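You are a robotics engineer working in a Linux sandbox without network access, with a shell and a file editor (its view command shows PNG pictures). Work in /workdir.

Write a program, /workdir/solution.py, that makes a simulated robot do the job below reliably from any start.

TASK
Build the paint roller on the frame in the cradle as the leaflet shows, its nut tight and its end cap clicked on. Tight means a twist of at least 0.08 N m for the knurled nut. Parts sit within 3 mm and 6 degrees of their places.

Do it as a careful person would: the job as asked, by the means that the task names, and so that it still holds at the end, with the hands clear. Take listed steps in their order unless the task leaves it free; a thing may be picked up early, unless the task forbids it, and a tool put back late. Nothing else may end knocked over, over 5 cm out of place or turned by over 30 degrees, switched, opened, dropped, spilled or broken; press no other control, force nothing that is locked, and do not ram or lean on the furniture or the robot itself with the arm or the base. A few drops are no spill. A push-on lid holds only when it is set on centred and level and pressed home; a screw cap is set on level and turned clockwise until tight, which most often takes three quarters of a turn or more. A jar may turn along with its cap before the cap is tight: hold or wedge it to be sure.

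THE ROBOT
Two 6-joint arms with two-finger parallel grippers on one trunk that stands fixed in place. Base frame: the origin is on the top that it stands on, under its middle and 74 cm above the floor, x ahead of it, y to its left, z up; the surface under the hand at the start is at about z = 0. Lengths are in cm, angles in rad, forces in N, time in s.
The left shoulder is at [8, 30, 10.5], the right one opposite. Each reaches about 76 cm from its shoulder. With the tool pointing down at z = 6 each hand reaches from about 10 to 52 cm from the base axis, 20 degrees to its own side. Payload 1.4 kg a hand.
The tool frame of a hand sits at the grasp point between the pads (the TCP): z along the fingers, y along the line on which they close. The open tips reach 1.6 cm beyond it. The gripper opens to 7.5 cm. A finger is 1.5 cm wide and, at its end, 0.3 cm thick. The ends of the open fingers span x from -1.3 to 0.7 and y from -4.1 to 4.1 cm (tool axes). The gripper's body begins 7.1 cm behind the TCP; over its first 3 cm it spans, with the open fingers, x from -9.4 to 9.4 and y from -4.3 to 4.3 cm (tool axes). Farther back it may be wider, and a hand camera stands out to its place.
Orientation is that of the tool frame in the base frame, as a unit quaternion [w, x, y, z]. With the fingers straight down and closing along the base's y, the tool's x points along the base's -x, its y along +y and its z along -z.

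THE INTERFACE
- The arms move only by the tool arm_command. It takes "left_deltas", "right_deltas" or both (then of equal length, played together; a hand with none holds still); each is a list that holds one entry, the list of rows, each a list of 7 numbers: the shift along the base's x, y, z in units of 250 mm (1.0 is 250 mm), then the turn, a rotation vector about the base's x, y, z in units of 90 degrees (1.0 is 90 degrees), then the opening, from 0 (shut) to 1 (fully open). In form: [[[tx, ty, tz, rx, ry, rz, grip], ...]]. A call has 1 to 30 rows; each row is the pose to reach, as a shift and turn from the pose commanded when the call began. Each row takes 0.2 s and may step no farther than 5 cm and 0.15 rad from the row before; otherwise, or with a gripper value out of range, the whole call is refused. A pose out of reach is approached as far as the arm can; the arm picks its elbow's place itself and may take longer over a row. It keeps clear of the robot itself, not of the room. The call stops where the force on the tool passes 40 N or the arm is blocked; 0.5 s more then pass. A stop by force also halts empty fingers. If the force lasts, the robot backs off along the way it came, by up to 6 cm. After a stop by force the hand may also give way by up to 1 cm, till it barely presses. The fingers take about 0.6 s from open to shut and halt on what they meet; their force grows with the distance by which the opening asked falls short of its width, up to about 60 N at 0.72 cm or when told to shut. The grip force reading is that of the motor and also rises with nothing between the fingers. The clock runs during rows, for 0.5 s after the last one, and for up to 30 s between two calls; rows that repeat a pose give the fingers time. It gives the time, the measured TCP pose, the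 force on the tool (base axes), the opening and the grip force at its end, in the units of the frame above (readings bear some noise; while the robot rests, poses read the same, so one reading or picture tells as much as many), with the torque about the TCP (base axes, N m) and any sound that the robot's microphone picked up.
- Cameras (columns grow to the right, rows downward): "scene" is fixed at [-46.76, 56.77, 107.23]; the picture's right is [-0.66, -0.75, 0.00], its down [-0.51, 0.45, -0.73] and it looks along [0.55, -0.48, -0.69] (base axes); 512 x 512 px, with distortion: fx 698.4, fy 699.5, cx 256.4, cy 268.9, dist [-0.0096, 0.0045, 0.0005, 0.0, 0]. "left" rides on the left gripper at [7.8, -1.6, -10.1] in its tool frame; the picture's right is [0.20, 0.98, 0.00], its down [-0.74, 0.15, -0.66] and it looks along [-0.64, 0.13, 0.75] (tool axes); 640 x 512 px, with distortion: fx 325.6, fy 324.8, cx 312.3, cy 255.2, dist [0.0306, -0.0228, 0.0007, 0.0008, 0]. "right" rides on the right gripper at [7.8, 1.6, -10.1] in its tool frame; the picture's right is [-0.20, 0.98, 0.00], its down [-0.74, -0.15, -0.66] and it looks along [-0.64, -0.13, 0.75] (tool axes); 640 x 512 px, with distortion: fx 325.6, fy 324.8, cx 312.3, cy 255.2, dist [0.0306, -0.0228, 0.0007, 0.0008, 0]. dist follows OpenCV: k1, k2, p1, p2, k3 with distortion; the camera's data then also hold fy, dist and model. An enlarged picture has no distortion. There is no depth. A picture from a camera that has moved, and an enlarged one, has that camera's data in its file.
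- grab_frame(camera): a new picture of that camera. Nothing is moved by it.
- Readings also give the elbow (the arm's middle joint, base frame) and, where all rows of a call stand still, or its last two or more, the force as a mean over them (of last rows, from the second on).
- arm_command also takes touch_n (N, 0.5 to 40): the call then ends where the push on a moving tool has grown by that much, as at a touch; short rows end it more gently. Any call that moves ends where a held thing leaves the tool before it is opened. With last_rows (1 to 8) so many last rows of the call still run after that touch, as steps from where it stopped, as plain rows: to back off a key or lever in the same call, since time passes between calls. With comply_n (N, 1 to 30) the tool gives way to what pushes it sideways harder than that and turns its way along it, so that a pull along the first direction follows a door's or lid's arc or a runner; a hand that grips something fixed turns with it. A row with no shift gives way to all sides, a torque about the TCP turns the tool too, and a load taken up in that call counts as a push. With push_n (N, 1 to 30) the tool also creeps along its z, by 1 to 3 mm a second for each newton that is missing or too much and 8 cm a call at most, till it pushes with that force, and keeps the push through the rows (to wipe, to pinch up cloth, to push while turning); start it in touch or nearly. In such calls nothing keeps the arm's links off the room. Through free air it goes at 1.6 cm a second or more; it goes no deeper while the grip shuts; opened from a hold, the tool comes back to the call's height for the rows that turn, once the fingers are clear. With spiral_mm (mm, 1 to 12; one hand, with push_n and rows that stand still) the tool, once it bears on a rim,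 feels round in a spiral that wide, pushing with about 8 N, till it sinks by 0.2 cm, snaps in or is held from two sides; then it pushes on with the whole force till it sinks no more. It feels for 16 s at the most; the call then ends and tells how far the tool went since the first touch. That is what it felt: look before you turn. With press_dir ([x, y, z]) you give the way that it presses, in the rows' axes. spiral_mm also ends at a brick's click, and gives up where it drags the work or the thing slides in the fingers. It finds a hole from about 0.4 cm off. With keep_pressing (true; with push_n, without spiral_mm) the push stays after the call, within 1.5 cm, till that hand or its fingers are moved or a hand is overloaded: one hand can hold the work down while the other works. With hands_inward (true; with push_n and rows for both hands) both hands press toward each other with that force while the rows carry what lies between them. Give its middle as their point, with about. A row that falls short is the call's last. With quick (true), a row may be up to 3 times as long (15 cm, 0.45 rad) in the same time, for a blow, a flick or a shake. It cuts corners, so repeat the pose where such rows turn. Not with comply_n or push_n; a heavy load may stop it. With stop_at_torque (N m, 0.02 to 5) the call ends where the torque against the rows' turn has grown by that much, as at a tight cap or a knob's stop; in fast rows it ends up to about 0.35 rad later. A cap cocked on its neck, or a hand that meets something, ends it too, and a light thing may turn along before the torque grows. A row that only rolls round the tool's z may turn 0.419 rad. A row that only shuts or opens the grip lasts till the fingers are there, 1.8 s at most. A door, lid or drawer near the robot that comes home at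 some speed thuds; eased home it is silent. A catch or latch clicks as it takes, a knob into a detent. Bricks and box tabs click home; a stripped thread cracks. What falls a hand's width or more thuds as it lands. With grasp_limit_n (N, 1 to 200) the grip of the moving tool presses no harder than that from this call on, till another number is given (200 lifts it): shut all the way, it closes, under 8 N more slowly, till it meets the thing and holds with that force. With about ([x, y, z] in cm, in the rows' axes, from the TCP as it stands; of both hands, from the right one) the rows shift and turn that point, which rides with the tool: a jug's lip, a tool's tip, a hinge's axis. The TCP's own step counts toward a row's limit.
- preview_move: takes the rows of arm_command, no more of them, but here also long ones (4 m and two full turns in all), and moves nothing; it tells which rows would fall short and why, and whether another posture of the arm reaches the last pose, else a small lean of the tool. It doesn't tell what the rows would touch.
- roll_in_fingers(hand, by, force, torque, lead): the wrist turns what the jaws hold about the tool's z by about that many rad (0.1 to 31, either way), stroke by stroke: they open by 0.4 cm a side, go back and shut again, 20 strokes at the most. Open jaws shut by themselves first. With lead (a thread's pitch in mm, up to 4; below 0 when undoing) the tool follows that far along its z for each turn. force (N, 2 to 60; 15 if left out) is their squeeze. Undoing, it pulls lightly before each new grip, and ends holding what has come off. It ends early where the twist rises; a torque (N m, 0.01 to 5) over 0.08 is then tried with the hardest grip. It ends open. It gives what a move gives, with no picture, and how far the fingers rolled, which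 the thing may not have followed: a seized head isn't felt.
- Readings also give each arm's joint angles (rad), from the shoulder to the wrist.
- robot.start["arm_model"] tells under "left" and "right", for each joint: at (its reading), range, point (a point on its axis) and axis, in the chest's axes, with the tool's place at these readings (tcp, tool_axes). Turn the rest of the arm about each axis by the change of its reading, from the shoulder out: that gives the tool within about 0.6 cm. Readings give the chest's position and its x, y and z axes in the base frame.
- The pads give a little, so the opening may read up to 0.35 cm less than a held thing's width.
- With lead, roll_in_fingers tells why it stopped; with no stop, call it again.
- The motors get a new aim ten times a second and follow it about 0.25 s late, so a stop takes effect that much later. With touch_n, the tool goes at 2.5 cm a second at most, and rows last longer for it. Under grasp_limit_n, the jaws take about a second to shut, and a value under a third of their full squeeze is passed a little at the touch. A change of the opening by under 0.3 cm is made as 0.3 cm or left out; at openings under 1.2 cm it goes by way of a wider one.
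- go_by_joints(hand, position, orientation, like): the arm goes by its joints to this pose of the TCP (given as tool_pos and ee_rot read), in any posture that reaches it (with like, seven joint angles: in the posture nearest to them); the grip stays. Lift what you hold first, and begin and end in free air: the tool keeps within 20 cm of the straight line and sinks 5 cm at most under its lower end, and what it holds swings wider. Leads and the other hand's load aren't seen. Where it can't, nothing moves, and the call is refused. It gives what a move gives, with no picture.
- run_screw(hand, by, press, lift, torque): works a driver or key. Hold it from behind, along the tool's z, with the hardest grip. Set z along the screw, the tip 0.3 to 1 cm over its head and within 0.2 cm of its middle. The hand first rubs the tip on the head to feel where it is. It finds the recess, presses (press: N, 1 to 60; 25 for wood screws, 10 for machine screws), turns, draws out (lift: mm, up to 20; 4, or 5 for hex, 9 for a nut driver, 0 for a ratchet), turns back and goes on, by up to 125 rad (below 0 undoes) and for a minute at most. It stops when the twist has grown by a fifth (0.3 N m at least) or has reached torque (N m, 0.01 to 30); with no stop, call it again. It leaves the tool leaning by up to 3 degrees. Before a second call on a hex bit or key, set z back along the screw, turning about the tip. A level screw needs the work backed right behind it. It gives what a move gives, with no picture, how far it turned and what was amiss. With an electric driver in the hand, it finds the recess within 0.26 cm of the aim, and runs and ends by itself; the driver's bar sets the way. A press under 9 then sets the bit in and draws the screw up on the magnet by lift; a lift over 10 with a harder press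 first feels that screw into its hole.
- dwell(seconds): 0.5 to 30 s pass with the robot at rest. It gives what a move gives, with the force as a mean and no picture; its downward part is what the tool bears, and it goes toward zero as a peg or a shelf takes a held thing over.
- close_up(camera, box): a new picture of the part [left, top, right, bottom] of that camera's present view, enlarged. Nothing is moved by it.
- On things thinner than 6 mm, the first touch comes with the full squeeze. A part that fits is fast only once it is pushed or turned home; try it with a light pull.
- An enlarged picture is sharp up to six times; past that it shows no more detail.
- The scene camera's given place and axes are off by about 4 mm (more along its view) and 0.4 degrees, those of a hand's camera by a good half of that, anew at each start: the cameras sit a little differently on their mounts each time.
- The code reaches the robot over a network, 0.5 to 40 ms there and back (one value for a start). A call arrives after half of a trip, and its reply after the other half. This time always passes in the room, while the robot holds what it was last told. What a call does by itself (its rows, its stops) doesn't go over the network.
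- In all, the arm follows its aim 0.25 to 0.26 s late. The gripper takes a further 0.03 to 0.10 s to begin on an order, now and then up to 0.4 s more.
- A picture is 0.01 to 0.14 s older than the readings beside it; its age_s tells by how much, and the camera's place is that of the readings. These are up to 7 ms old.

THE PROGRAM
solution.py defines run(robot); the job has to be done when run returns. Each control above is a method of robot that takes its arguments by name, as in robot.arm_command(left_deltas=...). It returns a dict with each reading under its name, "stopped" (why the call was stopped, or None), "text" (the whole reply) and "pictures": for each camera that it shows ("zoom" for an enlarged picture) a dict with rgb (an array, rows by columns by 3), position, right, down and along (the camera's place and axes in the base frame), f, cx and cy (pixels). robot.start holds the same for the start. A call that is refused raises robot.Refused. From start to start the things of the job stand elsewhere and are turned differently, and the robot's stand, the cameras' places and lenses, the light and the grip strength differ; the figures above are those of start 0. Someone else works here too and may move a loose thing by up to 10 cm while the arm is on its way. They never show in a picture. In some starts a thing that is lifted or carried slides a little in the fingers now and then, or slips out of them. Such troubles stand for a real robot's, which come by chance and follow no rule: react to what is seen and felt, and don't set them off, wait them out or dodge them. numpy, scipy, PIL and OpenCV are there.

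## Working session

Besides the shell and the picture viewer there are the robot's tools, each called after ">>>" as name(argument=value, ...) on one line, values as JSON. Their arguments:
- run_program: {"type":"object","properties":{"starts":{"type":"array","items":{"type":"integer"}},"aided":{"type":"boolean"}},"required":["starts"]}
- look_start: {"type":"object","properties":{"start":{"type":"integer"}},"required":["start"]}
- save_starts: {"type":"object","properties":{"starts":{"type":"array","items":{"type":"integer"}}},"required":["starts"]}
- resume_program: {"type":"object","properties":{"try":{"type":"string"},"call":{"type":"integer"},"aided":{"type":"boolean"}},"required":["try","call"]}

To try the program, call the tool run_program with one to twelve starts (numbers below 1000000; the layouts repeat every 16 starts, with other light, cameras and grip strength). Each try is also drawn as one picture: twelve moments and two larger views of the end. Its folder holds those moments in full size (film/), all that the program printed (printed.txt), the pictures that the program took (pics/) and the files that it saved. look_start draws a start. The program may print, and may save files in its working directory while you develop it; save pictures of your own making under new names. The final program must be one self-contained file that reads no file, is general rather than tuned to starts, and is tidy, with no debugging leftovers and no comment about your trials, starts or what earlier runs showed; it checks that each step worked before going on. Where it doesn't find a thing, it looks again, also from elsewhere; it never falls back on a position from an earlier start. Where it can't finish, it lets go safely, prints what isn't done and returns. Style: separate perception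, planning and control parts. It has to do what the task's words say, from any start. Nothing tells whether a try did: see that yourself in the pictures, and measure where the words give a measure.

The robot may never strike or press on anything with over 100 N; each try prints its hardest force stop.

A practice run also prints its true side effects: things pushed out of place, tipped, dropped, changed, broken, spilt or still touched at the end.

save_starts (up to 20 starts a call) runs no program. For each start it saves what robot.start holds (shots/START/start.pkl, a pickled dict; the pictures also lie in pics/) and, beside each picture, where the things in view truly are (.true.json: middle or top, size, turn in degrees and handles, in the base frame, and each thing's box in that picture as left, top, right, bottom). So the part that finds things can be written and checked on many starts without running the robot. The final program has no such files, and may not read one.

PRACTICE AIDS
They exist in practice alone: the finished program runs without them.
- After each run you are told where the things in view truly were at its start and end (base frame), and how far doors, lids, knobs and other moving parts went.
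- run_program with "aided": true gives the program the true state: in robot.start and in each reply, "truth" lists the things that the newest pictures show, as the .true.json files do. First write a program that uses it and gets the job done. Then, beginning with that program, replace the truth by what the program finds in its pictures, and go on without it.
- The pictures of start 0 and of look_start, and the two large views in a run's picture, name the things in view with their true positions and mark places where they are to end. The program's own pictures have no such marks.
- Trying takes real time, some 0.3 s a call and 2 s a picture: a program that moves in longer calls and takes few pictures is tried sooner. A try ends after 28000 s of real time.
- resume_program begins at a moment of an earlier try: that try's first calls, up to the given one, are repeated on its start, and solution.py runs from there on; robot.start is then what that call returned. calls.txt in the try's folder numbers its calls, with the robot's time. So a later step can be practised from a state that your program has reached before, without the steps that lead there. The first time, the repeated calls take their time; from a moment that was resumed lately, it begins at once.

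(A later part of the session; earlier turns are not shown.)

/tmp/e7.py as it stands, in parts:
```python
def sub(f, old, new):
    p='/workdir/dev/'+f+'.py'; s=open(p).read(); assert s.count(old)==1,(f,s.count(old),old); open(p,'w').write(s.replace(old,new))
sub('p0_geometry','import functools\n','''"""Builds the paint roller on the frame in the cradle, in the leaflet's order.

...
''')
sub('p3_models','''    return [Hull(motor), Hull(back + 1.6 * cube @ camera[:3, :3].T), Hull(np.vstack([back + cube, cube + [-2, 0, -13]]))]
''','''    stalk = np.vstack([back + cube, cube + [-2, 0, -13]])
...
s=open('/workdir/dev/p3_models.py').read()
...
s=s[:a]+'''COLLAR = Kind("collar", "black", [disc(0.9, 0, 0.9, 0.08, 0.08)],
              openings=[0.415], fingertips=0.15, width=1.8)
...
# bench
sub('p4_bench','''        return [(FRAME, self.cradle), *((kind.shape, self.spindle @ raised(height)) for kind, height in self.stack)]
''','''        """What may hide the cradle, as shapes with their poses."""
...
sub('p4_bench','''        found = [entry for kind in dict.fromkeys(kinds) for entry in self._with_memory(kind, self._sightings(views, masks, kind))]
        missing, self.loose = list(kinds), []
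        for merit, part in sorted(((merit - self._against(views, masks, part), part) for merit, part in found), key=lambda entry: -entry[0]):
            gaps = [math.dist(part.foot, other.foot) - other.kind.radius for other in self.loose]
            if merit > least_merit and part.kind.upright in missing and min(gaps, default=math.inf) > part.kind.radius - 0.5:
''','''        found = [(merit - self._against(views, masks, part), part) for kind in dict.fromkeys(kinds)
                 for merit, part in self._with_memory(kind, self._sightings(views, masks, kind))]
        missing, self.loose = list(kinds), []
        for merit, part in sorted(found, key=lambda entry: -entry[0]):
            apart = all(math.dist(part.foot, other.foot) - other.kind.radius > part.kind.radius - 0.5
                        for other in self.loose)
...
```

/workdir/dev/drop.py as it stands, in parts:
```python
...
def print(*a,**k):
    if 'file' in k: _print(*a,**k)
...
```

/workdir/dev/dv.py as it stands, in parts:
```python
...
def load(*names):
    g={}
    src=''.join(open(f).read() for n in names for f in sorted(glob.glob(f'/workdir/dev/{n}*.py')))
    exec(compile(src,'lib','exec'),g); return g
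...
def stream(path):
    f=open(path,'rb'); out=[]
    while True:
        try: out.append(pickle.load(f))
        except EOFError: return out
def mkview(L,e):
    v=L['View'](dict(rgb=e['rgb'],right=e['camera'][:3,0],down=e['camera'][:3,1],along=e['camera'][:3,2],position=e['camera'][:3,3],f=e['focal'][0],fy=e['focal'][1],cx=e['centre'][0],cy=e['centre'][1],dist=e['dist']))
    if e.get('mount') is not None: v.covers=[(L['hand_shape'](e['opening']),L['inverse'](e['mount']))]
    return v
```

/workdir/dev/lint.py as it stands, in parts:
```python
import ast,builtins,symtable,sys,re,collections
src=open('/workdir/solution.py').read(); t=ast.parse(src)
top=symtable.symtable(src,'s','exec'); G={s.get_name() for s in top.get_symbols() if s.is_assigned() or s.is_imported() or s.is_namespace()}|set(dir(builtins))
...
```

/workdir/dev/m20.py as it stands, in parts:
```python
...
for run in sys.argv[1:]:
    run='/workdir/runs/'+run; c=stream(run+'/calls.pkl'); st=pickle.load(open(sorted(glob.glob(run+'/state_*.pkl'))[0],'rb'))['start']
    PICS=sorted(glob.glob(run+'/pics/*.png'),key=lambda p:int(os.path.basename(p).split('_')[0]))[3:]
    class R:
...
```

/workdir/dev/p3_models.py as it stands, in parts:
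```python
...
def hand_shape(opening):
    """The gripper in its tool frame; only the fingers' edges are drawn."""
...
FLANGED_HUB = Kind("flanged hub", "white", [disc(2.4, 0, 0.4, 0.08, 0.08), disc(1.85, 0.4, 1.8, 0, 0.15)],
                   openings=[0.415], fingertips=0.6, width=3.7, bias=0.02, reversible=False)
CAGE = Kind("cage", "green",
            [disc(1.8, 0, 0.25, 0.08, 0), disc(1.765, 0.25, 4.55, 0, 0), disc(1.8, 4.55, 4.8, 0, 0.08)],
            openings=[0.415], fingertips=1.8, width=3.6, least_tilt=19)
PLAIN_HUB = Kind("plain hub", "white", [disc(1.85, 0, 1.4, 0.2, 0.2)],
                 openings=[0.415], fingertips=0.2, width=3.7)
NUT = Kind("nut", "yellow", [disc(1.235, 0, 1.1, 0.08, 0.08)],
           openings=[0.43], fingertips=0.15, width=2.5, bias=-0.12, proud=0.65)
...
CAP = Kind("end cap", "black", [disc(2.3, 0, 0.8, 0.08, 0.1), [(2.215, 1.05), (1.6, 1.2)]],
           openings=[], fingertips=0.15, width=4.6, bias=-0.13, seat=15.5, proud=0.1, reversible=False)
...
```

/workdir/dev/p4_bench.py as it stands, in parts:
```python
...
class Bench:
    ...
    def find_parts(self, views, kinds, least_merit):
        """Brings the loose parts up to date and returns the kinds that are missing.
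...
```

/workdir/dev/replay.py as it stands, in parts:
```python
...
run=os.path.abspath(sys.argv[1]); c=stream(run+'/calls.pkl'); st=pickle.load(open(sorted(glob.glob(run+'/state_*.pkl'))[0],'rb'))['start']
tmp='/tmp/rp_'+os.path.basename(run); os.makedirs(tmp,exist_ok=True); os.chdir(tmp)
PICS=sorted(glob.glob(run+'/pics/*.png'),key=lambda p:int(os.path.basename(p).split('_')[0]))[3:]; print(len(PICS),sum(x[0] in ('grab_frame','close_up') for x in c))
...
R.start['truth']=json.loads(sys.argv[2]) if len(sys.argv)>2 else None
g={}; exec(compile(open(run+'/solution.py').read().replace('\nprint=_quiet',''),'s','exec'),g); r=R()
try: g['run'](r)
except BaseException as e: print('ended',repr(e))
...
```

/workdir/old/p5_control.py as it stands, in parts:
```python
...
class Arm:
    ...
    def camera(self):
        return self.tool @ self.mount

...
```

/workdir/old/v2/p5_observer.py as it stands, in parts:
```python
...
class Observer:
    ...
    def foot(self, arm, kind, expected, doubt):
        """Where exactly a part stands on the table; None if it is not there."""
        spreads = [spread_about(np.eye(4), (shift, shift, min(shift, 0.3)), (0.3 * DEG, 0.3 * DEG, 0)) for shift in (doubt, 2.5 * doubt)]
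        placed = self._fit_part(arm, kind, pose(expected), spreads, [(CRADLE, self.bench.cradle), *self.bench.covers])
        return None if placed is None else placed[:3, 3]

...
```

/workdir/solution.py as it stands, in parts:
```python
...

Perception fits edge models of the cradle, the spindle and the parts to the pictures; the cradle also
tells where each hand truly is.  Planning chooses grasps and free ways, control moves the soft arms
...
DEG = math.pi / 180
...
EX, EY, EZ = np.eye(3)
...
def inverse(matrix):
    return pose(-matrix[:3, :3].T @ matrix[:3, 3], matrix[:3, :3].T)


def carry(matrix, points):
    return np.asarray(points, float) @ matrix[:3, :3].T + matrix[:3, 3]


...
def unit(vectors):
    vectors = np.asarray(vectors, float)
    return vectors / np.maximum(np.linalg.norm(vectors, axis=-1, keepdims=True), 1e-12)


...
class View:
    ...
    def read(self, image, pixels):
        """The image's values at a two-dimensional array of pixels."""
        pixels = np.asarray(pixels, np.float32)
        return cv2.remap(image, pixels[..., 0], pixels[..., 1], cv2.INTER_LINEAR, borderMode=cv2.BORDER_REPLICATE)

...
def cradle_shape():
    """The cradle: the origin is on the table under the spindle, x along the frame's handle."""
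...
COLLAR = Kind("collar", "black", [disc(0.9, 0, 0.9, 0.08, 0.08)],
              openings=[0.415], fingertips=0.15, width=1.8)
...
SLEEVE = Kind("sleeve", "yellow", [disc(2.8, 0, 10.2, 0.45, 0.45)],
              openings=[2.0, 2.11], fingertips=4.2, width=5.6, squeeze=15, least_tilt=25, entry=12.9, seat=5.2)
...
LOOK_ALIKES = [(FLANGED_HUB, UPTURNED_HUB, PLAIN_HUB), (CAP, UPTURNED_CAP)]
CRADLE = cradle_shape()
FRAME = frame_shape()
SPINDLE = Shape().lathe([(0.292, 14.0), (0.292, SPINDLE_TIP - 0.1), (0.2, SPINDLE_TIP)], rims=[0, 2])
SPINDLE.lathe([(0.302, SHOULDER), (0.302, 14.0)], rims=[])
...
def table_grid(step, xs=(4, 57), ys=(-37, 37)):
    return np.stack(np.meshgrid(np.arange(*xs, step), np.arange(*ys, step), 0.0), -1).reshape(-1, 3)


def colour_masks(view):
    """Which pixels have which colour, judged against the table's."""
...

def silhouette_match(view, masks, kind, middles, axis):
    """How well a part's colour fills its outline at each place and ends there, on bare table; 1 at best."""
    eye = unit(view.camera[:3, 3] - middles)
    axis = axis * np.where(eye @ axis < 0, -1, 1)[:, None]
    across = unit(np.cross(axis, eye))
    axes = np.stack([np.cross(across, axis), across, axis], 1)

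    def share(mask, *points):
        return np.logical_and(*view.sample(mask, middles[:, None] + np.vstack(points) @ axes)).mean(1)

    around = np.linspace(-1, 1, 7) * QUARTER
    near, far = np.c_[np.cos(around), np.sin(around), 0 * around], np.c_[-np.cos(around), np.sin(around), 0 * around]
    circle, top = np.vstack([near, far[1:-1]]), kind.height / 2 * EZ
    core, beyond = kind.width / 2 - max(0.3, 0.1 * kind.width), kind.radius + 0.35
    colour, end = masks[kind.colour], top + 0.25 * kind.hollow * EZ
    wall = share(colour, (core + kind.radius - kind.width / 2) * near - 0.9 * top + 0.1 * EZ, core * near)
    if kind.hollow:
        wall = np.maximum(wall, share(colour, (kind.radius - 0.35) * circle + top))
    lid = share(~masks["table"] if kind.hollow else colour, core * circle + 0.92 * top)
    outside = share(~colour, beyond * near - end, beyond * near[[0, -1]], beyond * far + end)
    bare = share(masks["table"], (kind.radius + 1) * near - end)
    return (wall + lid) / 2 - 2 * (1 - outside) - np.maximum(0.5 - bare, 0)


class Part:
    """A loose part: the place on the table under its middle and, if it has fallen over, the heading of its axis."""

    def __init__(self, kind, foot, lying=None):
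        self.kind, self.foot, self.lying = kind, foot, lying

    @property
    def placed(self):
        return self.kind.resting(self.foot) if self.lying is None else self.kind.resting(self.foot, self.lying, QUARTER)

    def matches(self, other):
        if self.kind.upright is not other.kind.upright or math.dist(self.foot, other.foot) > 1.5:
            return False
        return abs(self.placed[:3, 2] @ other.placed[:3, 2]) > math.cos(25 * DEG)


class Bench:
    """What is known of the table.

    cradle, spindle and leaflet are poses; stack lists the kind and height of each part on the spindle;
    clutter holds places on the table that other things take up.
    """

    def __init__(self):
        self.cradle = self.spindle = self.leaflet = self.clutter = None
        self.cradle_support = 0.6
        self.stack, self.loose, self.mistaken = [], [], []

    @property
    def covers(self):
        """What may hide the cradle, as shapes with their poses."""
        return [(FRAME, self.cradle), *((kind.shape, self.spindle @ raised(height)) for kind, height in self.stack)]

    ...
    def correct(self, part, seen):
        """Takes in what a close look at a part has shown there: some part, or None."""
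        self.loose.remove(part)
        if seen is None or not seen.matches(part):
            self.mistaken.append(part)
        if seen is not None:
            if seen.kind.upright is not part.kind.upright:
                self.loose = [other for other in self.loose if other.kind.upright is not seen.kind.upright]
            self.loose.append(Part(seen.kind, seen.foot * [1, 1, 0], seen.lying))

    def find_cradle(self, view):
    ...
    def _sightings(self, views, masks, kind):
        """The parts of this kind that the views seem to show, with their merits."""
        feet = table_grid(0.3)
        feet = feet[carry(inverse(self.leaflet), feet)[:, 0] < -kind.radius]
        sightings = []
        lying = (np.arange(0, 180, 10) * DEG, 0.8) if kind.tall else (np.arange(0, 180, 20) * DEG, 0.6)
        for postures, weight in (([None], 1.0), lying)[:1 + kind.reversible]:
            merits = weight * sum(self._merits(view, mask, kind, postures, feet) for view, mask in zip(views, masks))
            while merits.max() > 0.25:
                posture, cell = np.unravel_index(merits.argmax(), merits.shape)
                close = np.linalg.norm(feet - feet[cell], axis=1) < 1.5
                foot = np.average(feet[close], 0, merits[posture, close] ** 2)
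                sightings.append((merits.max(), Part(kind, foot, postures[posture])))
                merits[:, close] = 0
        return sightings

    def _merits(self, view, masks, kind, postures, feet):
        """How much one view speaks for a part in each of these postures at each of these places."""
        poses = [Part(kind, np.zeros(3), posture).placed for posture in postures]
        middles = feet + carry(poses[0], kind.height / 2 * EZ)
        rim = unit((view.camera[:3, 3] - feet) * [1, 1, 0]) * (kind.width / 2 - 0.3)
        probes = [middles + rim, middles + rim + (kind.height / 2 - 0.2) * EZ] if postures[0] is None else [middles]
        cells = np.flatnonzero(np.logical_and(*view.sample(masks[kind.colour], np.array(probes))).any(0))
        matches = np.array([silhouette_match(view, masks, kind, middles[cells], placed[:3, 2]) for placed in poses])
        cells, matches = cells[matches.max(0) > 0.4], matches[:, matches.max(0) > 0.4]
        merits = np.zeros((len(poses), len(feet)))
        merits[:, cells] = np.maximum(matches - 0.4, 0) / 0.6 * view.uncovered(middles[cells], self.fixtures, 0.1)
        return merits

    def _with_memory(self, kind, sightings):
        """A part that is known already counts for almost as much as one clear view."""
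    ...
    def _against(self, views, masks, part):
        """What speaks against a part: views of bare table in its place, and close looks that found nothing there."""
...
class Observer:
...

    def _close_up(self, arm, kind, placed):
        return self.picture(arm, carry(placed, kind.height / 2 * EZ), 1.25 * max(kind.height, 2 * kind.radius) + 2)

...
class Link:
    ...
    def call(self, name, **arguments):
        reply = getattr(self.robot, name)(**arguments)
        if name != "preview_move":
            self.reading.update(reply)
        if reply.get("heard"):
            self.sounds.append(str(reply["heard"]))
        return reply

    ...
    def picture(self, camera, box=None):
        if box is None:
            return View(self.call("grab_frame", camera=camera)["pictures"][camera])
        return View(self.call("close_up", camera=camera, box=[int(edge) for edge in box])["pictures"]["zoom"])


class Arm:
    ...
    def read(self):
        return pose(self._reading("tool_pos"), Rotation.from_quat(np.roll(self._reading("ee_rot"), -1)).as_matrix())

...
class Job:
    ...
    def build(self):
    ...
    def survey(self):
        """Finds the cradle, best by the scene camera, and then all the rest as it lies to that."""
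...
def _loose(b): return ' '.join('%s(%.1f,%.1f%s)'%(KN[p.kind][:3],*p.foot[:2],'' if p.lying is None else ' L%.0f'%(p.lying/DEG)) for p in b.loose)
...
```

View /tmp/a.png

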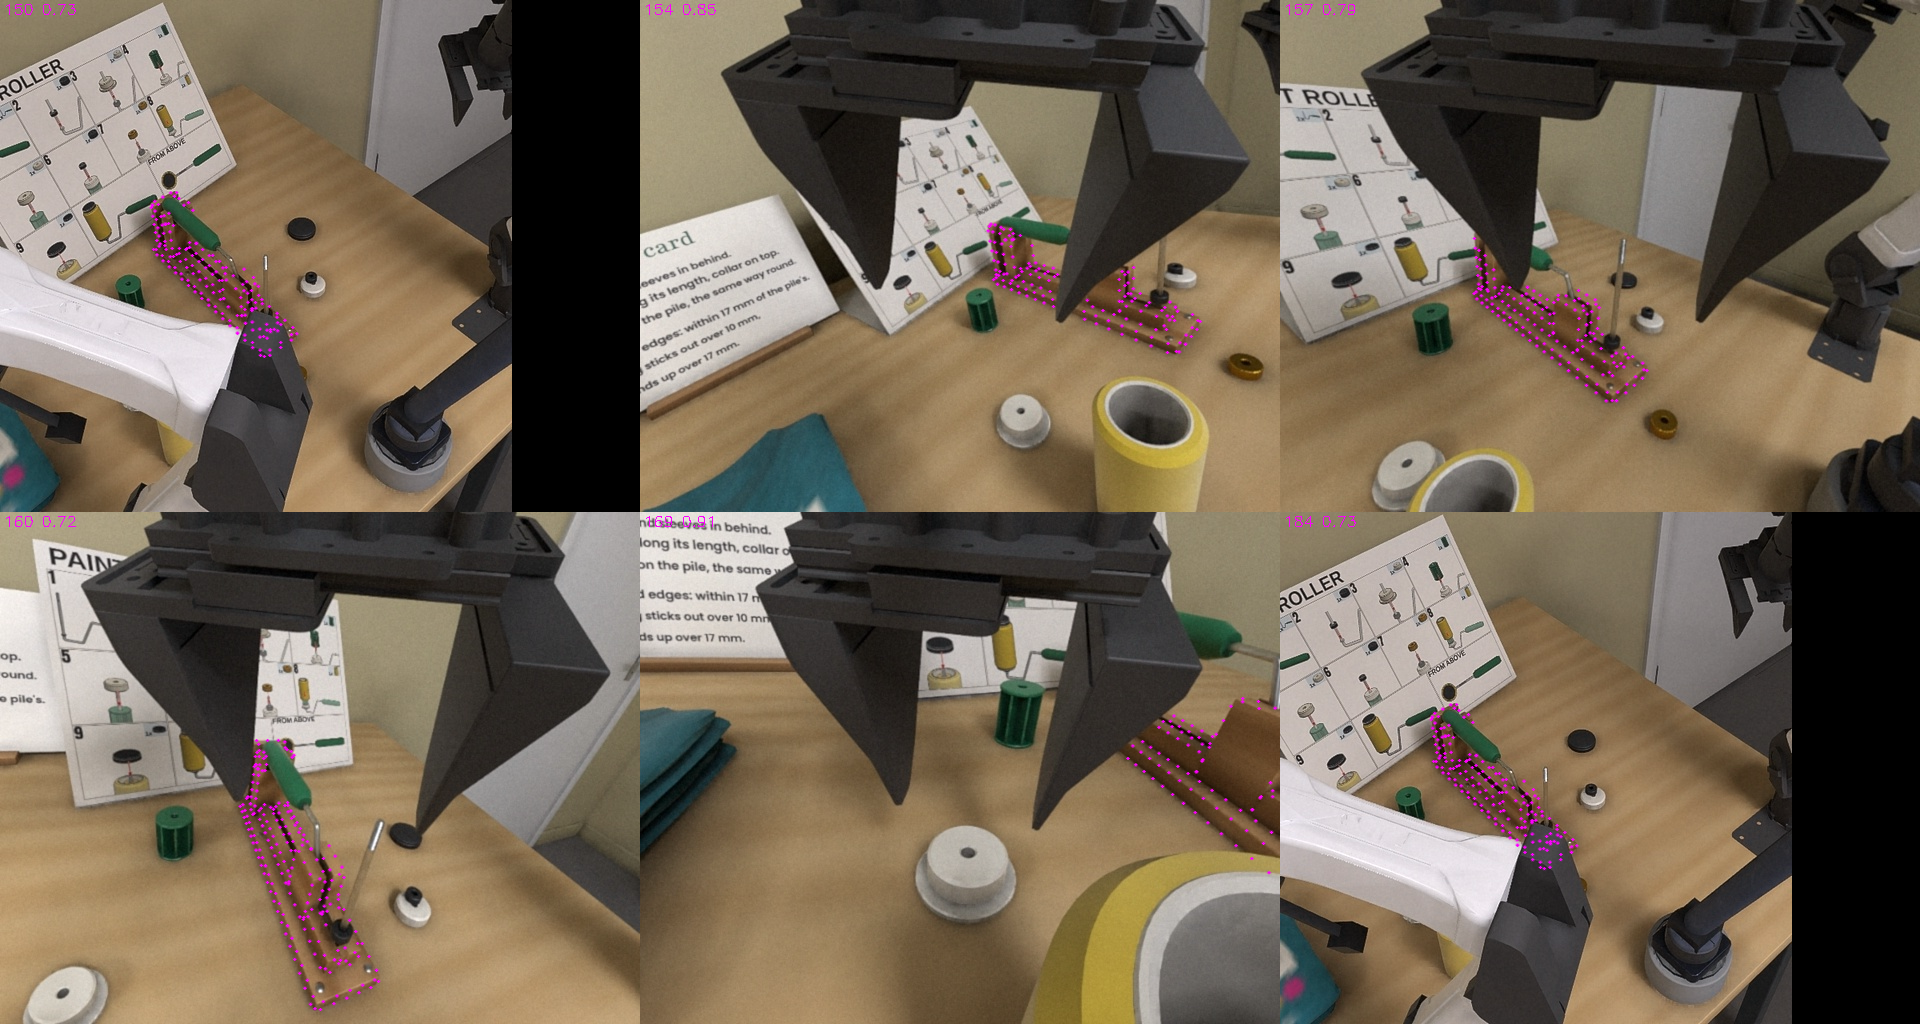

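```bash
cd /workdir && cat > dev/rp2.py <<'E'
# rp2.py RUNDIR STATE_N STOP_N PATCHFILE [cur]: replays from a saved state with a hook file; 'cur' uses the current library
import sys; sys.path.insert(0,'/workdir/dev')
from dv import *
import shutil
run=os.path.abspath(sys.argv[1]); n0,n1=int(sys.argv[2]),int(sys.argv[3]); patch=open(sys.argv[4]).read()
c=stream(run+'/calls.pkl'); S=f'{run}/state_{n0}.pkl'
tmp='/tmp/rp_'+os.path.basename(run); os.makedirs(tmp,exist_ok=True); os.chdir(tmp)
PICS=sorted(glob.glob(run+'/pics/*.png'),key=lambda p:int(os.path.basename(p).split('_')[0]))[3:]
PICS=PICS[sum(x[0] in ('grab_frame','close_up') for x in c[:n0]):]
class End(BaseException): pass
rd={}
for x in c[:n0]:
    if x[0]!='preview_move': rd.update(x[2])
class R:
    i=n0; start=rd
    def __getattr__(s,name):
        def f(**k):
            if s.i>=n1 or c[s.i][0]!=name: raise End((s.i,name,c[s.i][0]))
            r=dict(c[s.i][2]); s.i+=1; r['pictures']={}
            for p in [PICS.pop(0)] if name in ('grab_frame','close_up') else []: r['pictures'][p.split('_')[-1][:-4]]=dict(json.load(open(p[:-3]+'json')),rgb=np.array(Image.open(p).convert('RGB')))
            return r
        return f
src=open(('/workdir' if len(sys.argv)>5 else run)+'/solution.py').read()
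g={}; exec(compile(src+'\n'+patch,'s','exec'),g); r=R()
try: g['load'](r,S).build()
except End as e: print('ended',repr(e))
E
cat > /tmp/h1.py <<'E'
_fp=Bench.find_parts
def fp(b,views,kinds,least):
    masks=[colour_masks(v) for v in views]
    print(N[0],'leaflet',b.leaflet[:2,3],'%.0f'%(math.atan2(b.leaflet[1,0],b.leaflet[0,0])/DEG),len(views))
    for k in (SLEEVE,COLLAR):
        S=b._sightings(views,masks,k)
        print('   ',k.name,'raw',[('%.2f'%m,p.foot[:2].round(1).tolist(),p.lying) for m,p in S][:4],'mem',[('%.2f-%.2f'%(m,b._against(views,masks,p)),p.foot[:2].round(1).tolist()) for m,p in b._with_memory(k,S)][-4:])
    r=_fp(b,views,kinds,least); print('   ->',_loose(b)); return r
Bench.find_parts=fp
E
python3 dev/rp2.py runs/034_start30 147 196 /tmp/h1.py 2>&1 | cut -c1-260
```

```text
150 leaflet [54.34  0.2 ] 8 1
    sleeve raw [('0.44', [50.0, 9.9], None), ('0.29', [20.3, 20.0], None), ('0.37', [19.2, 20.5], np.float64(1.0471975511965976)), ('0.32', [17.5, 20.2], np.float64(0.3490658503988659))] mem [('0.37-0.13', [19.2, 20.5]), ('0.32-0.00', [17.5, 20.2]), ('0.32-0.1
    collar raw [('0.64', [28.9, -11.4], None), ('0.60', [28.6, -11.2], np.float64(1.7453292519943295))] mem [('0.60-0.00', [28.6, -11.2]), ('1.54-0.00', [28.9, -11.8])]
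   -> end(37.5,-17.5) pla(27.2,-10.3) cag(42.2,11.7) fla(28.4,19.3) nut(17.2,1.9) sle(18.3,19.2)
154 leaflet [54.34  0.2 ] 8 2
    sleeve raw [('0.44', [50.0, 10.1], None), ('0.38', [46.8, 13.1], None), ('0.31', [49.1, 12.2], None), ('0.31', [48.4, 13.2], None)] mem [('0.32-0.00', [17.5, 20.2]), ('0.32-0.13', [17.4, 21.5]), ('0.30-0.13', [22.1, 16.3]), ('0.90-0.00', [18.3, 19.2])]
    collar raw [('0.64', [28.9, -12.2], None), ('0.46', [28.6, -11.2], None), ('0.92', [28.6, -11.6], np.float64(2.0943951023931953))] mem [('0.64-0.00', [28.9, -12.2]), ('0.46-0.00', [28.6, -11.2]), ('0.92-0.00', [28.6, -11.6])]
   -> pla(27.2,-10.3) cag(42.3,11.7) fla(28.4,19.4) nut(17.2,1.9) end(37.5,-17.4) sle(18.3,19.2)
157 leaflet [54.34  0.2 ] 8 3
    sleeve raw [('0.75', [49.7, 10.2], None), ('0.49', [48.9, 11.8], None), ('0.44', [45.7, 11.1], None), ('0.44', [46.2, 12.5], None)] mem [('0.32-0.00', [17.5, 20.2]), ('0.32-0.13', [17.4, 21.5]), ('0.30-0.13', [22.1, 16.3]), ('0.90-0.00', [18.3, 19.2])]
    collar raw [('0.68', [29.0, -12.4], None), ('0.52', [28.8, -11.2], None), ('0.29', [39.2, -16.5], None), ('1.35', [28.6, -11.6], np.float64(2.0943951023931953))] mem [('0.52-0.00', [28.8, -11.2]), ('0.29-0.00', [39.2, -16.5]), ('1.35-0.00', [28.6, -11.6]),
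   -> pla(27.2,-10.3) cag(42.3,11.7) nut(17.2,1.8) end(37.5,-17.4) fla(28.4,19.5) sle(18.3,19.2)
160 leaflet [54.34  0.2 ] 8 4
    sleeve raw [('0.99', [49.6, 10.0], None), ('0.68', [47.4, 10.2], None), ('0.49', [48.9, 12.0], None), ('0.44', [45.6, 11.0], None)] mem [('0.32-0.00', [17.5, 20.2]), ('0.32-0.13', [17.4, 21.5]), ('0.30-0.13', [22.1, 16.3]), ('0.90-0.00', [18.3, 19.2])]
    collar raw [('1.16', [28.9, -12.0], None), ('0.30', [28.9, -13.3], None), ('0.29', [39.2, -16.5], None), ('1.95', [28.6, -11.5], np.float64(2.0943951023931953))] mem [('0.30-0.40', [28.9, -13.3]), ('0.29-0.00', [39.2, -16.5]), ('1.95-0.00', [28.6, -11.5]),
   -> cag(42.4,11.7) pla(27.2,-10.3) end(37.5,-17.4) nut(17.3,1.8) fla(28.4,19.5) col(28.9,-12.0) sle(49.6,10.0)
169 leaflet [54.34  0.2 ] 8 1
    sleeve raw [('0.31', [33.9, 16.8], None), ('0.31', [32.3, 17.3], None), ('0.29', [49.8, 10.0], None), ('0.29', [49.5, 11.1], None)] mem [('0.31-0.00', [33.9, 16.8]), ('0.31-0.00', [32.3, 17.3]), ('0.29-0.00', [49.5, 11.1]), ('1.19-0.00', [49.7, 10.0])]
    collar raw [] mem [('0.90-0.00', [28.9, -12.0])]
   -> fla(28.3,19.5) cag(42.4,11.7) sle(49.7,10.0) pla(27.2,-10.3) col(28.9,-12.0) nut(17.3,1.8) end(37.5,-17.4)
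Trying to mount the flanged hub: the fingers missed it.
184 leaflet [54.34  0.2 ] 10 1
    sleeve raw [('0.29', [20.4, 20.0], None), ('0.37', [18.9, 20.5], np.float64(1.0471975511965976)), ('0.32', [17.4, 20.2], np.float64(0.3490658503988659)), ('0.32', [17.2, 21.5], np.float64(0.8726646259971648))] mem [('0.37-0.13', [18.9, 20.5]), ('0.32-0.00'
    collar raw [('0.64', [28.8, -11.4], None), ('0.60', [28.6, -11.2], np.float64(1.7453292519943295))] mem [('0.60-0.00', [28.6, -11.2]), ('1.54-0.00', [28.9, -11.7])]
   -> end(37.5,-17.4) pla(27.2,-10.3) cag(42.4,11.7) fla(28.4,19.5) nut(17.3,1.8) sle(49.7,10.0)
188 leaflet [54.34  0.2 ] 10 2
    sleeve raw [('0.44', [47.1, 13.0], None), ('0.38', [45.0, 14.0], None), ('0.31', [49.0, 12.2], None), ('0.31', [48.5, 13.3], None)] mem [('0.32-0.00', [17.4, 20.2]), ('0.32-0.13', [17.2, 21.5]), ('0.25-0.00', [21.4, 18.2]), ('0.90-0.00', [49.7, 10.0])]
    collar raw [('0.64', [28.9, -12.5], None), ('0.52', [28.8, -11.3], None), ('0.88', [28.6, -11.6], np.float64(2.0943951023931953))] mem [('0.64-0.00', [28.9, -12.5]), ('0.52-0.00', [28.8, -11.3]), ('0.88-0.00', [28.6, -11.6])]
   -> pla(27.2,-10.3) cag(42.4,11.7) fla(28.4,19.5) nut(17.2,1.8) end(37.5,-17.4) sle(49.7,10.0)
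191 leaflet [54.34  0.2 ] 10 3
    sleeve raw [('0.49', [48.8, 11.4], None), ('0.44', [45.8, 11.2], None), ('0.44', [46.1, 12.6], None), ('0.38', [47.5, 12.7], None)] mem [('0.32-0.00', [17.4, 20.2]), ('0.32-0.13', [17.2, 21.5]), ('0.25-0.00', [21.4, 18.2]), ('1.21-0.00', [49.5, 10.0])]
    collar raw [('0.81', [28.9, -12.3], None), ('1.32', [28.6, -11.7], np.float64(2.0943951023931953)), ('0.38', [38.6, -16.0], np.float64(1.0471975511965976))] mem [('0.81-0.00', [28.9, -12.3]), ('1.32-0.00', [28.6, -11.7]), ('0.38-0.00', [38.6, -16.0])]
   -> pla(27.2,-10.3) cag(42.4,11.7) nut(17.2,1.8) end(37.5,-17.4) fla(28.4,19.5) sle(49.5,10.0) col(28.9,-12.3)
ended End((196, 'preview_move', 'preview_move'))
```

```bash
cd /workdir
python3 - <<'E'
import glob,re,numpy as np
F=[]
for d in glob.glob('/workdir/runs/03[1-4]_*'):
    try: L=open(d+'/out.txt').read().split('\n')
    except: continue
    for l in L:
        m=re.match(r'(\d+)\s+foot (.*) F (-?[\d.]+)',l)
        if m: F.append((float(m[3]),d[-11:],m[1],m[2][:12]))
f=np.array([x[0] for x in F]); print(len(f),np.percentile(f,[0,1,50,90,99,100])); print(sorted(F)[::-1][:16])
E
sed -n 1,60p dev/drop.py
```

```text
1060 [-2.1   -1.5    1.     1.9   18.923 31.7  ]
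[(31.7, '/032_start1', '154', 'plain hub [3'), (31.5, '/033_start1', '516', 'flanged hub '), (28.6, '/032_start4', '197', 'cage [36.12 '), (24.6, '/033_start1', '514', 'flanged hub '), (24.3, '/032_start1', '180', 'plain hub [3'), (24.1, '034_start30', '177', 'flanged hub '), (23.5, '/032_start4', '219', 'cage [36.16 '), (22.3, '/032_start4', '247', 'cage [36.14 '), (21.1, '/032_start1', '178', 'plain hub [3'), (19.4, '/032_start4', '245', 'cage [36.23 '), (19.1, '/032_start1', '176', 'plain hub [3'), (18.8, '/032_start1', '174', 'plain hub [3'), (16.5, '/032_start1', '160', 'plain hub [3'), (16.2, '/032_start4', '203', 'cage [36.33 '), (16.2, '/032_start4', '201', 'cage [36.32 '), (16.0, '/032_start4', '221', 'cage [36.29 ')]
class Done(BaseException): pass
def _truth(j,kind):
    j.observer.scene(); return tr(kind)
_print=print
def print(*a,**k):
    if 'file' in k: _print(*a,**k)
def run(robot):
    j=Job(robot); j.survey(); rng=np.random.default_rng(int(abs(robot.start['truth'][0]['centre'][0])*1000)); res=[]
    kinds=[COLLAR,FLANGED_HUB,CAGE,PLAIN_HUB,NUT,SLEEVE,CAP]; rng.shuffle(kinds); state={}
    def thread():
        if state['drop']:
            state['drop']=False; arm=j.arm; kind=arm.load.kind
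            goal=arm.angles_toward(j.over(SPINDLE_TIP+min(kind.radius+.6,2.8)),margin=3*DEG)
            path=next(filter(arm.allowed,j.planner.space(arm,arm.opening).routes(goal)))
            n=int(len(path)*rng.uniform(.15,.75)); arm.follow(path[:n]); p=arm.tool[:3,3]
            arm.set_opening(kind.width+1); j.link.call('dwell',seconds=2); say('DROP',kind.name,p,_truth(j,kind)); save(j,'dropped')
            raise Setback('dropped')
        raise Done
    j.thread=thread; f=j.find
    def find(kind):
        if N[0]-state['n']>330: raise RuntimeError('too long')
        return f(kind)
    j.find=find
    for kind in kinds+kinds[:2]:
        if kind not in j.to_do: continue
        state['drop']=True; n=state['n']=N[0]
        try: j.mount(kind)
        except Done: say('RECOVERED',kind.name,N[0]-n); res.append('+')
        except Exception as e:
            say('FAILED',kind.name,e,N[0]-n,tr(kind)); res.append(kind.name); j.to_do.remove(kind); j.bench.clutter=np.vstack([j.bench.clutter]+[p.foot+ring(p.kind.radius,0,8) for p in j.bench.loose_of(kind)])
        try: j.recover()
        except Exception as e: say('FAILED recover',e)
        if N[0]>750: break
    try: j.clear_hands()
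    except Exception as e: say('FAILED clear',e)
    say('END',res)
```

```bash
cd /workdir && mkdir -p old/v7 && cp dev/p[0-9]_*.py old/v7/ && cat > /tmp/e8.py <<'E'
exec(open('/tmp/e7.py').read().split("sub('p0_geometry'")[0])
sub('p4_bench','''def silhouette_match(view, masks, kind, middles, axis):
    """How well a part's colour fills its outline at each place and ends there, on bare table; 1 at best."""
    eye = unit(view.camera[:3, 3] - middles)
    axis = axis * np.where(eye @ axis < 0, -1, 1)[:, None]
''','''def silhouette_match(view, masks, kind, posture, feet):
    """How well a part's colour fills its outline at each place and ends there; 1 at best."""
    middles, axis = feet + carry(posture, kind.height / 2 * EZ), posture[:3, 2]
    eye = unit(view.camera[:3, 3] - middles)
    axis = axis * np.where(eye @ axis < 0, -1, 1)[:, None]
''')
sub('p4_bench','''    return (wall + lid) / 2 - 2 * (1 - outside) - np.maximum(0.5 - bare, 0)
''','''    return (wall + lid) / 2 - 2 * (1 - outside) - np.maximum(0.5 - bare, 0) * (feet[:, 2] == 0)
''')
sub('p4_bench','''    """A loose part: the place on the table under its middle and, if it has fallen over, the heading of its axis."""
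''','''    """A loose part: the place that it rests on under its middle and, if it has fallen over, the heading of its axis."""
''')
sub('p4_bench','''    def matches(self, other):
        if self.kind.upright is not other.kind.upright or math.dist(self.foot, other.foot) > 1.5:
            return False
        return abs(self.placed[:3, 2] @ other.placed[:3, 2]) > math.cos(25 * DEG)
''','''    def matches(self, other):
        near = math.dist(self.foot, other.foot) < 1.5 and abs(self.foot[2] - other.foot[2]) < 0.7
        aligned = abs(self.placed[:3, 2] @ other.placed[:3, 2]) > math.cos(25 * DEG)
        return self.kind.upright is other.kind.upright and near and aligned

    def bears(self, other):
        return (math.dist(self.foot[:2], other.foot[:2]) < self.kind.radius + 0.5
                and abs(self.foot[2] + self.kind.height - other.foot[2]) < 0.3)

    def overlaps(self, other):
        close = math.dist(self.foot[:2], other.foot[:2]) < self.kind.radius + other.kind.radius - 0.5
        return close and not self.bears(other) and not other.bears(self)
''')
sub('p4_bench','''    clutter holds places on the table that other things take up.
''','''    loose lists the other parts, and doubtful where some of them may still be instead;
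    clutter holds places on the table that other things take up.
''')
sub('p4_bench','self.stack, self.loose, self.mistaken = [], [], []','self.stack, self.loose, self.doubtful, self.mistaken = [], [], [], []')
sub('p4_bench','''            self.loose.append(Part(seen.kind, seen.foot * [1, 1, 0], seen.lying))
''','''            self.loose.append(Part(seen.kind, np.r_[seen.foot[:2], part.foot[2]], seen.lying))
            self.doubtful = [other for other in self.doubtful if other.kind.upright is not seen.kind.upright]
''')
sub('p4_bench','''        missing, self.loose = list(kinds), []
        for merit, part in sorted(found, key=lambda entry: -entry[0]):
            apart = all(math.dist(part.foot, other.foot) - other.kind.radius > part.kind.radius - 0.5
                        for other in self.loose)
            if merit > least_merit and part.kind.upright in missing and apart:
                missing.remove(part.kind.upright)
                self.loose.append(part)
        return missing
''','''        missing, earlier, self.loose = list(kinds), self.loose + self.doubtful, []
        for merit, part in sorted(found, key=lambda entry: -entry[0]):
            if merit > least_merit and part.kind.upright in missing and not any(map(part.overlaps, self.loose)):
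                missing.remove(part.kind.upright)
                self.loose.append(part)
        self.doubtful = [part for part in earlier
                         if not any(map(part.overlaps, self.loose)) and self._against(views, masks, part) < 0.5]
        return missing

    def _places(self, kind):
        """Where a part may rest: on the table before the leaflet and, after a fall, on the cradle or on another part."""
        table = table_grid(0.3)
        places = [table[carry(inverse(self.leaflet), table)[:, 0] < -kind.radius]]
        for (xs, ys), height in LEDGES if not kind.tall else []:
            places.append(carry(self.cradle, table_grid(0.3, xs, ys) + height * EZ))
        for other in self.loose:
            if other.lying is None and not other.kind.hollow and not kind.tall and other.kind.colour != kind.colour:
                top = table[np.linalg.norm(table - other.foot, axis=1) < other.kind.width / 2]
                places.append(top + other.kind.height * EZ)
        return np.vstack(places)
''')
sub('p4_bench','''        """The parts of this kind that the views seem to show, with their merits."""
        feet = table_grid(0.3)
        feet = feet[carry(inverse(self.leaflet), feet)[:, 0] < -kind.radius]
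        sightings = []
''','''        """The parts of this kind that the views seem to show, with their merits; vague views add up to little."""
        feet, sightings = self._places(kind), []
''')
sub('p4_bench','''            merits = weight * sum(self._merits(view, mask, kind, postures, feet) for view, mask in zip(views, masks))
            while merits.max() > 0.25:
                posture, cell = np.unravel_index(merits.argmax(), merits.shape)
                close = np.linalg.norm(feet - feet[cell], axis=1) < 1.5
                foot = np.average(feet[close], 0, merits[posture, close] ** 2)
''','''            squares = (self._merits(view, mask, kind, postures, feet) ** 2 for view, mask in zip(views, masks))
            merits = weight * np.sqrt(sum(squares))
            while merits.max() > 0.25:
                posture, cell = np.unravel_index(merits.argmax(), merits.shape)
                close = (np.linalg.norm(feet - feet[cell], axis=1) < 1.5) & (feet[:, 2] == feet[cell, 2])
                foot = np.average(feet[close], 0, merits[posture, close] ** 2)
''')
sub('p4_bench','silhouette_match(view, masks, kind, middles[cells], placed[:3, 2])','silhouette_match(view, masks, kind, placed, feet[cells])')
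sub('p3_models','''CRADLE = cradle_shape()
''','''CRADLE = cradle_shape()
LEDGES = [(((-3.0, 24.0), (-3.0, 3.1)), 1.19), (((-1.2, 19.5), (-1.5, 1.6)), 2.98)]
''')
E
python3 /tmp/e8.py; cat > /tmp/m22.py <<'E'
# survey views of recorded runs -> /workdir/sv/*.pkl
import sys; sys.path.insert(0,'/workdir/dev')
from dv import *
os.makedirs('/workdir/sv',exist_ok=True)
for run in sorted(glob.glob('/workdir/runs/03[1-4]_*')):
    run=os.path.abspath(run); c=stream(run+'/calls.pkl'); S=sorted(glob.glob(run+'/state_*.pkl'),key=lambda p:int(p.split('_')[-1][:-4]))[0]; st=pickle.load(open(S,'rb'))['start']
    tmp='/tmp/rp'; os.makedirs(tmp,exist_ok=True); os.chdir(tmp)
    PICS=sorted(glob.glob(run+'/pics/*.png'),key=lambda p:int(os.path.basename(p).split('_')[0]))[3:]
    class End(BaseException): pass
    class R:
        i=0; start=dict(st)
        def __getattr__(s,name):
            def f(**k):
                assert c[s.i][0]==name
                r=dict(c[s.i][2]); s.i+=1; r['pictures']={}
                for p in [PICS.pop(0)] if name in ('grab_frame','close_up') else []: r['pictures'][p.split('_')[-1][:-4]]=dict(json.load(open(p[:-3]+'json')),rgb=np.array(Image.open(p).convert('RGB')))
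                return r
            return f
    g={}; exec(compile(open(run+'/solution.py').read().replace('\nprint=_quiet',''),'s','exec'),g); r=R()
    def fp(b,views,*a):
        T={}
        for x in c[:r.i]:
            for t in x[2].get('truth') or []:
                if t['name'] in g['NAMES']: T[(t['name'],tuple(np.round(t['centre'][:2])))]=(g['NAMES'][t['name']].name,np.array(t['centre']))
        pickle.dump(dict(bench={k:getattr(b,k) for k in('cradle','spindle','leaflet')},truth=list(T.values()),views=[dict(rgb=v.rgb.astype(np.uint8),camera=v.camera,focal=v.focal,centre=v.centre,dist=v.distortion,own=[(7.5,p) for _,p in v.covers[:1]]) for v in views]),open('/workdir/sv/'+os.path.basename(run)+'.pkl','wb'))
        raise End
    g['Bench'].find_parts=fp
    try: g['Job'](r).survey()
    except End: pass
    except Exception as e: print(run,repr(e))
E
time python3 /tmp/m22.py; ls sv | wc -l
```

```text
26
real	4m44.528s
user	5m1.809s
sys	0m2.573s
```

```bash
cd /workdir && cp /tmp/m22.py dev/m22.py && cat > dev/m23.py <<'E'
# how views should add up: m23.py
import sys; sys.path.insert(0,'/workdir/dev')
from dv import *
L=load('p0','p1','p2','p3','p4'); globals().update(L); KS=[COLLAR,FLANGED_HUB,CAGE,PLAIN_HUB,NUT,SLEEVE,CAP]
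out={}; t0=time.time()
for f in sorted(glob.glob('/workdir/sv/*.pkl'))[int(sys.argv[1])::2]:
    d=pickle.load(open(f,'rb')); b=Bench(); vars(b).update(d['bench']); V=[]
    for e in d['views']:
        v=mkview(L,e); v.covers=[(hand_shape(o),p) for o,p in e['own']]; V.append(v)
    M=[colour_masks(v) for v in V]; b.find_parts(V,KS+[COLLAR],0.3)
    off=np.median([p.foot[:2]-min((t[1][:2] for t in d['truth']),key=lambda c:math.dist(c,p.foot[:2])) for p in b.loose],0)
    bad=[(p.kind.name,p.foot) for p in b.loose if p.foot[2] or p.lying is not None or min(math.dist(t[1][:2]+off,p.foot[:2]) for t in d['truth'] if t[0]==p.kind.name)>0.8]
    if bad or len(b.loose)<8: print(f[-16:],'BAD',bad,len(b.loose))
    for k in KS:
        feet=b._places(k); m=np.array([b._merits(v,mm,k,[None],feet)[0] for v,mm in zip(V,M)])
        dist=np.array([np.linalg.norm(feet[:,:2]-t[1][:2]-off,axis=1) for t in d['truth'] if t[0]==k.name]); far=dist.min(0)>k.radius+1.2
        other=np.min([np.linalg.norm(feet[:,:2]-t[1][:2]-off,axis=1) for t in d['truth']],0)>k.radius+1
        for p in (1,2,3):
            s=(m**p).sum(0)**(1/p); tr=min(s[(x<0.8)&(feet[:,2]==0)].max() for x in dist)
            ft=s*far*other*(feet[:,2]==0); fp=s*(feet[:,2]>0)
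            out.setdefault((k.name,p),[]).append((tr,ft.max(),fp.max(),f[-11:-4],feet[ft.argmax()].round(1),feet[fp.argmax()].round(1)))
pickle.dump(out,open(f'/tmp/m23_{sys.argv[1]}.pkl','wb')); print(time.time()-t0)
E
export OMP_NUM_THREADS=1; (python3 dev/m23.py 0 & python3 dev/m23.py 1; wait) 2>&1 | cut -c1-200; cat > /tmp/m24.py <<'E'
import pickle,numpy as np
a,b=[pickle.load(open(f'/tmp/m23_{i}.pkl','rb')) for i in (0,1)]
for k in a:
    R=a[k]+b[k]; x=np.array([r[:3] for r in R]); w=max(R,key=lambda r:r[1]); v=max(R,key=lambda r:r[2])
    print(k,'true min %.2f med %.2f | table false med %.2f max %.2f | perch false med %.2f max %.2f | ratio %.2f'%(x[:,0].min(),np.median(x[:,0]),np.median(x[:,1]),x[:,1].max(),np.median(x[:,2]),x[:,2].max(),(x[:,1:].max(1)/x[:,0]).max()),*((w[3],w[4],v[3],v[5]) if k[1]==2 else ()))
E
python3 /tmp/m24.py
```

```text
171.87715125083923
175.18344116210938
('collar', 1) true min 1.93 med 5.14 | table false med 0.38 max 0.72 | perch false med 0.03 max 0.58 | ratio 0.30
('collar', 2) true min 1.37 med 2.19 | table false med 0.38 max 0.72 | perch false med 0.03 max 0.58 | ratio 0.43 start12 [ 39.4 -16.6   0. ] start29 [43.3  3.1  1.2]
('collar', 3) true min 1.22 med 1.67 | table false med 0.38 max 0.72 | perch false med 0.03 max 0.58 | ratio 0.48
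('flanged hub', 1) true min 2.30 med 5.24 | table false med 0.30 max 0.58 | perch false med 0.00 max 0.50 | ratio 0.14
('flanged hub', 2) true min 1.44 med 2.16 | table false med 0.28 max 0.58 | perch false med 0.00 max 0.50 | ratio 0.27 start34 [23.5  7.4  0. ] _start4 [37.7  2.1  3. ]
('flanged hub', 3) true min 1.27 med 1.64 | table false med 0.28 max 0.58 | perch false med 0.00 max 0.50 | ratio 0.33
('cage', 1) true min 2.57 med 6.34 | table false med 0.03 max 0.32 | perch false med 0.00 max 0.00 | ratio 0.11
('cage', 2) true min 1.49 med 2.45 | table false med 0.03 max 0.32 | perch false med 0.00 max 0.00 | ratio 0.20 _start6 [26.5 28.7  0. ] start24 [  4. -37.   0.]
('cage', 3) true min 1.27 med 1.80 | table false med 0.03 max 0.32 | perch false med 0.00 max 0.00 | ratio 0.25
('plain hub', 1) true min 2.88 med 6.49 | table false med 0.27 max 0.39 | perch false med 0.00 max 0.52 | ratio 0.13
('plain hub', 2) true min 1.67 med 2.41 | table false med 0.27 max 0.39 | perch false med 0.00 max 0.52 | ratio 0.27 start35 [19.6 10.7  0. ] start29 [35.5 -1.1  3. ]
('plain hub', 3) true min 1.39 med 1.76 | table false med 0.27 max 0.39 | perch false med 0.00 max 0.52 | ratio 0.33
('nut', 1) true min 1.88 med 7.21 | table false med 0.00 max 0.12 | perch false med 0.00 max 0.14 | ratio 0.02
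('nut', 2) true min 1.33 med 2.59 | table false med 0.00 max 0.12 | perch false med 0.00 max 0.14 | ratio 0.05 start37 [28.3 20.   0. ] start26 [37.3 -0.7  3. ]
('nut', 3) true min 1.19 med 1.85 | table false med 0.00 max 0.12 | perch false med 0.00 max 0.14 | ratio 0.07
('sleeve', 1) true min 1.88 med 3.94 | table false med 1.18 max 2.33 | perch false med 0.00 max 0.00 | ratio 0.63
('sleeve', 2) true min 1.33 med 1.96 | table false med 0.86 max 1.30 | perch false med 0.00 max 0.00 | ratio 0.72 start24 [40. 20.  0.] start24 [  4. -37.   0.]
('sleeve', 3) true min 1.15 med 1.53 | table false med 0.84 max 1.08 | perch false med 0.00 max 0.00 | ratio 0.76
('end cap', 1) true min 1.39 med 2.80 | table false med 0.21 max 0.79 | perch false med 0.00 max 0.10 | ratio 0.36
('end cap', 2) true min 1.00 med 1.63 | table false med 0.21 max 0.79 | perch false med 0.00 max 0.10 | ratio 0.49 _start1 [ 29.5 -21.1   0. ] start36 [35.  -1.1  3. ]
('end cap', 3) true min 1.00 med 1.36 | table false med 0.21 max 0.79 | perch false med 0.00 max 0.10 | ratio 0.58
```

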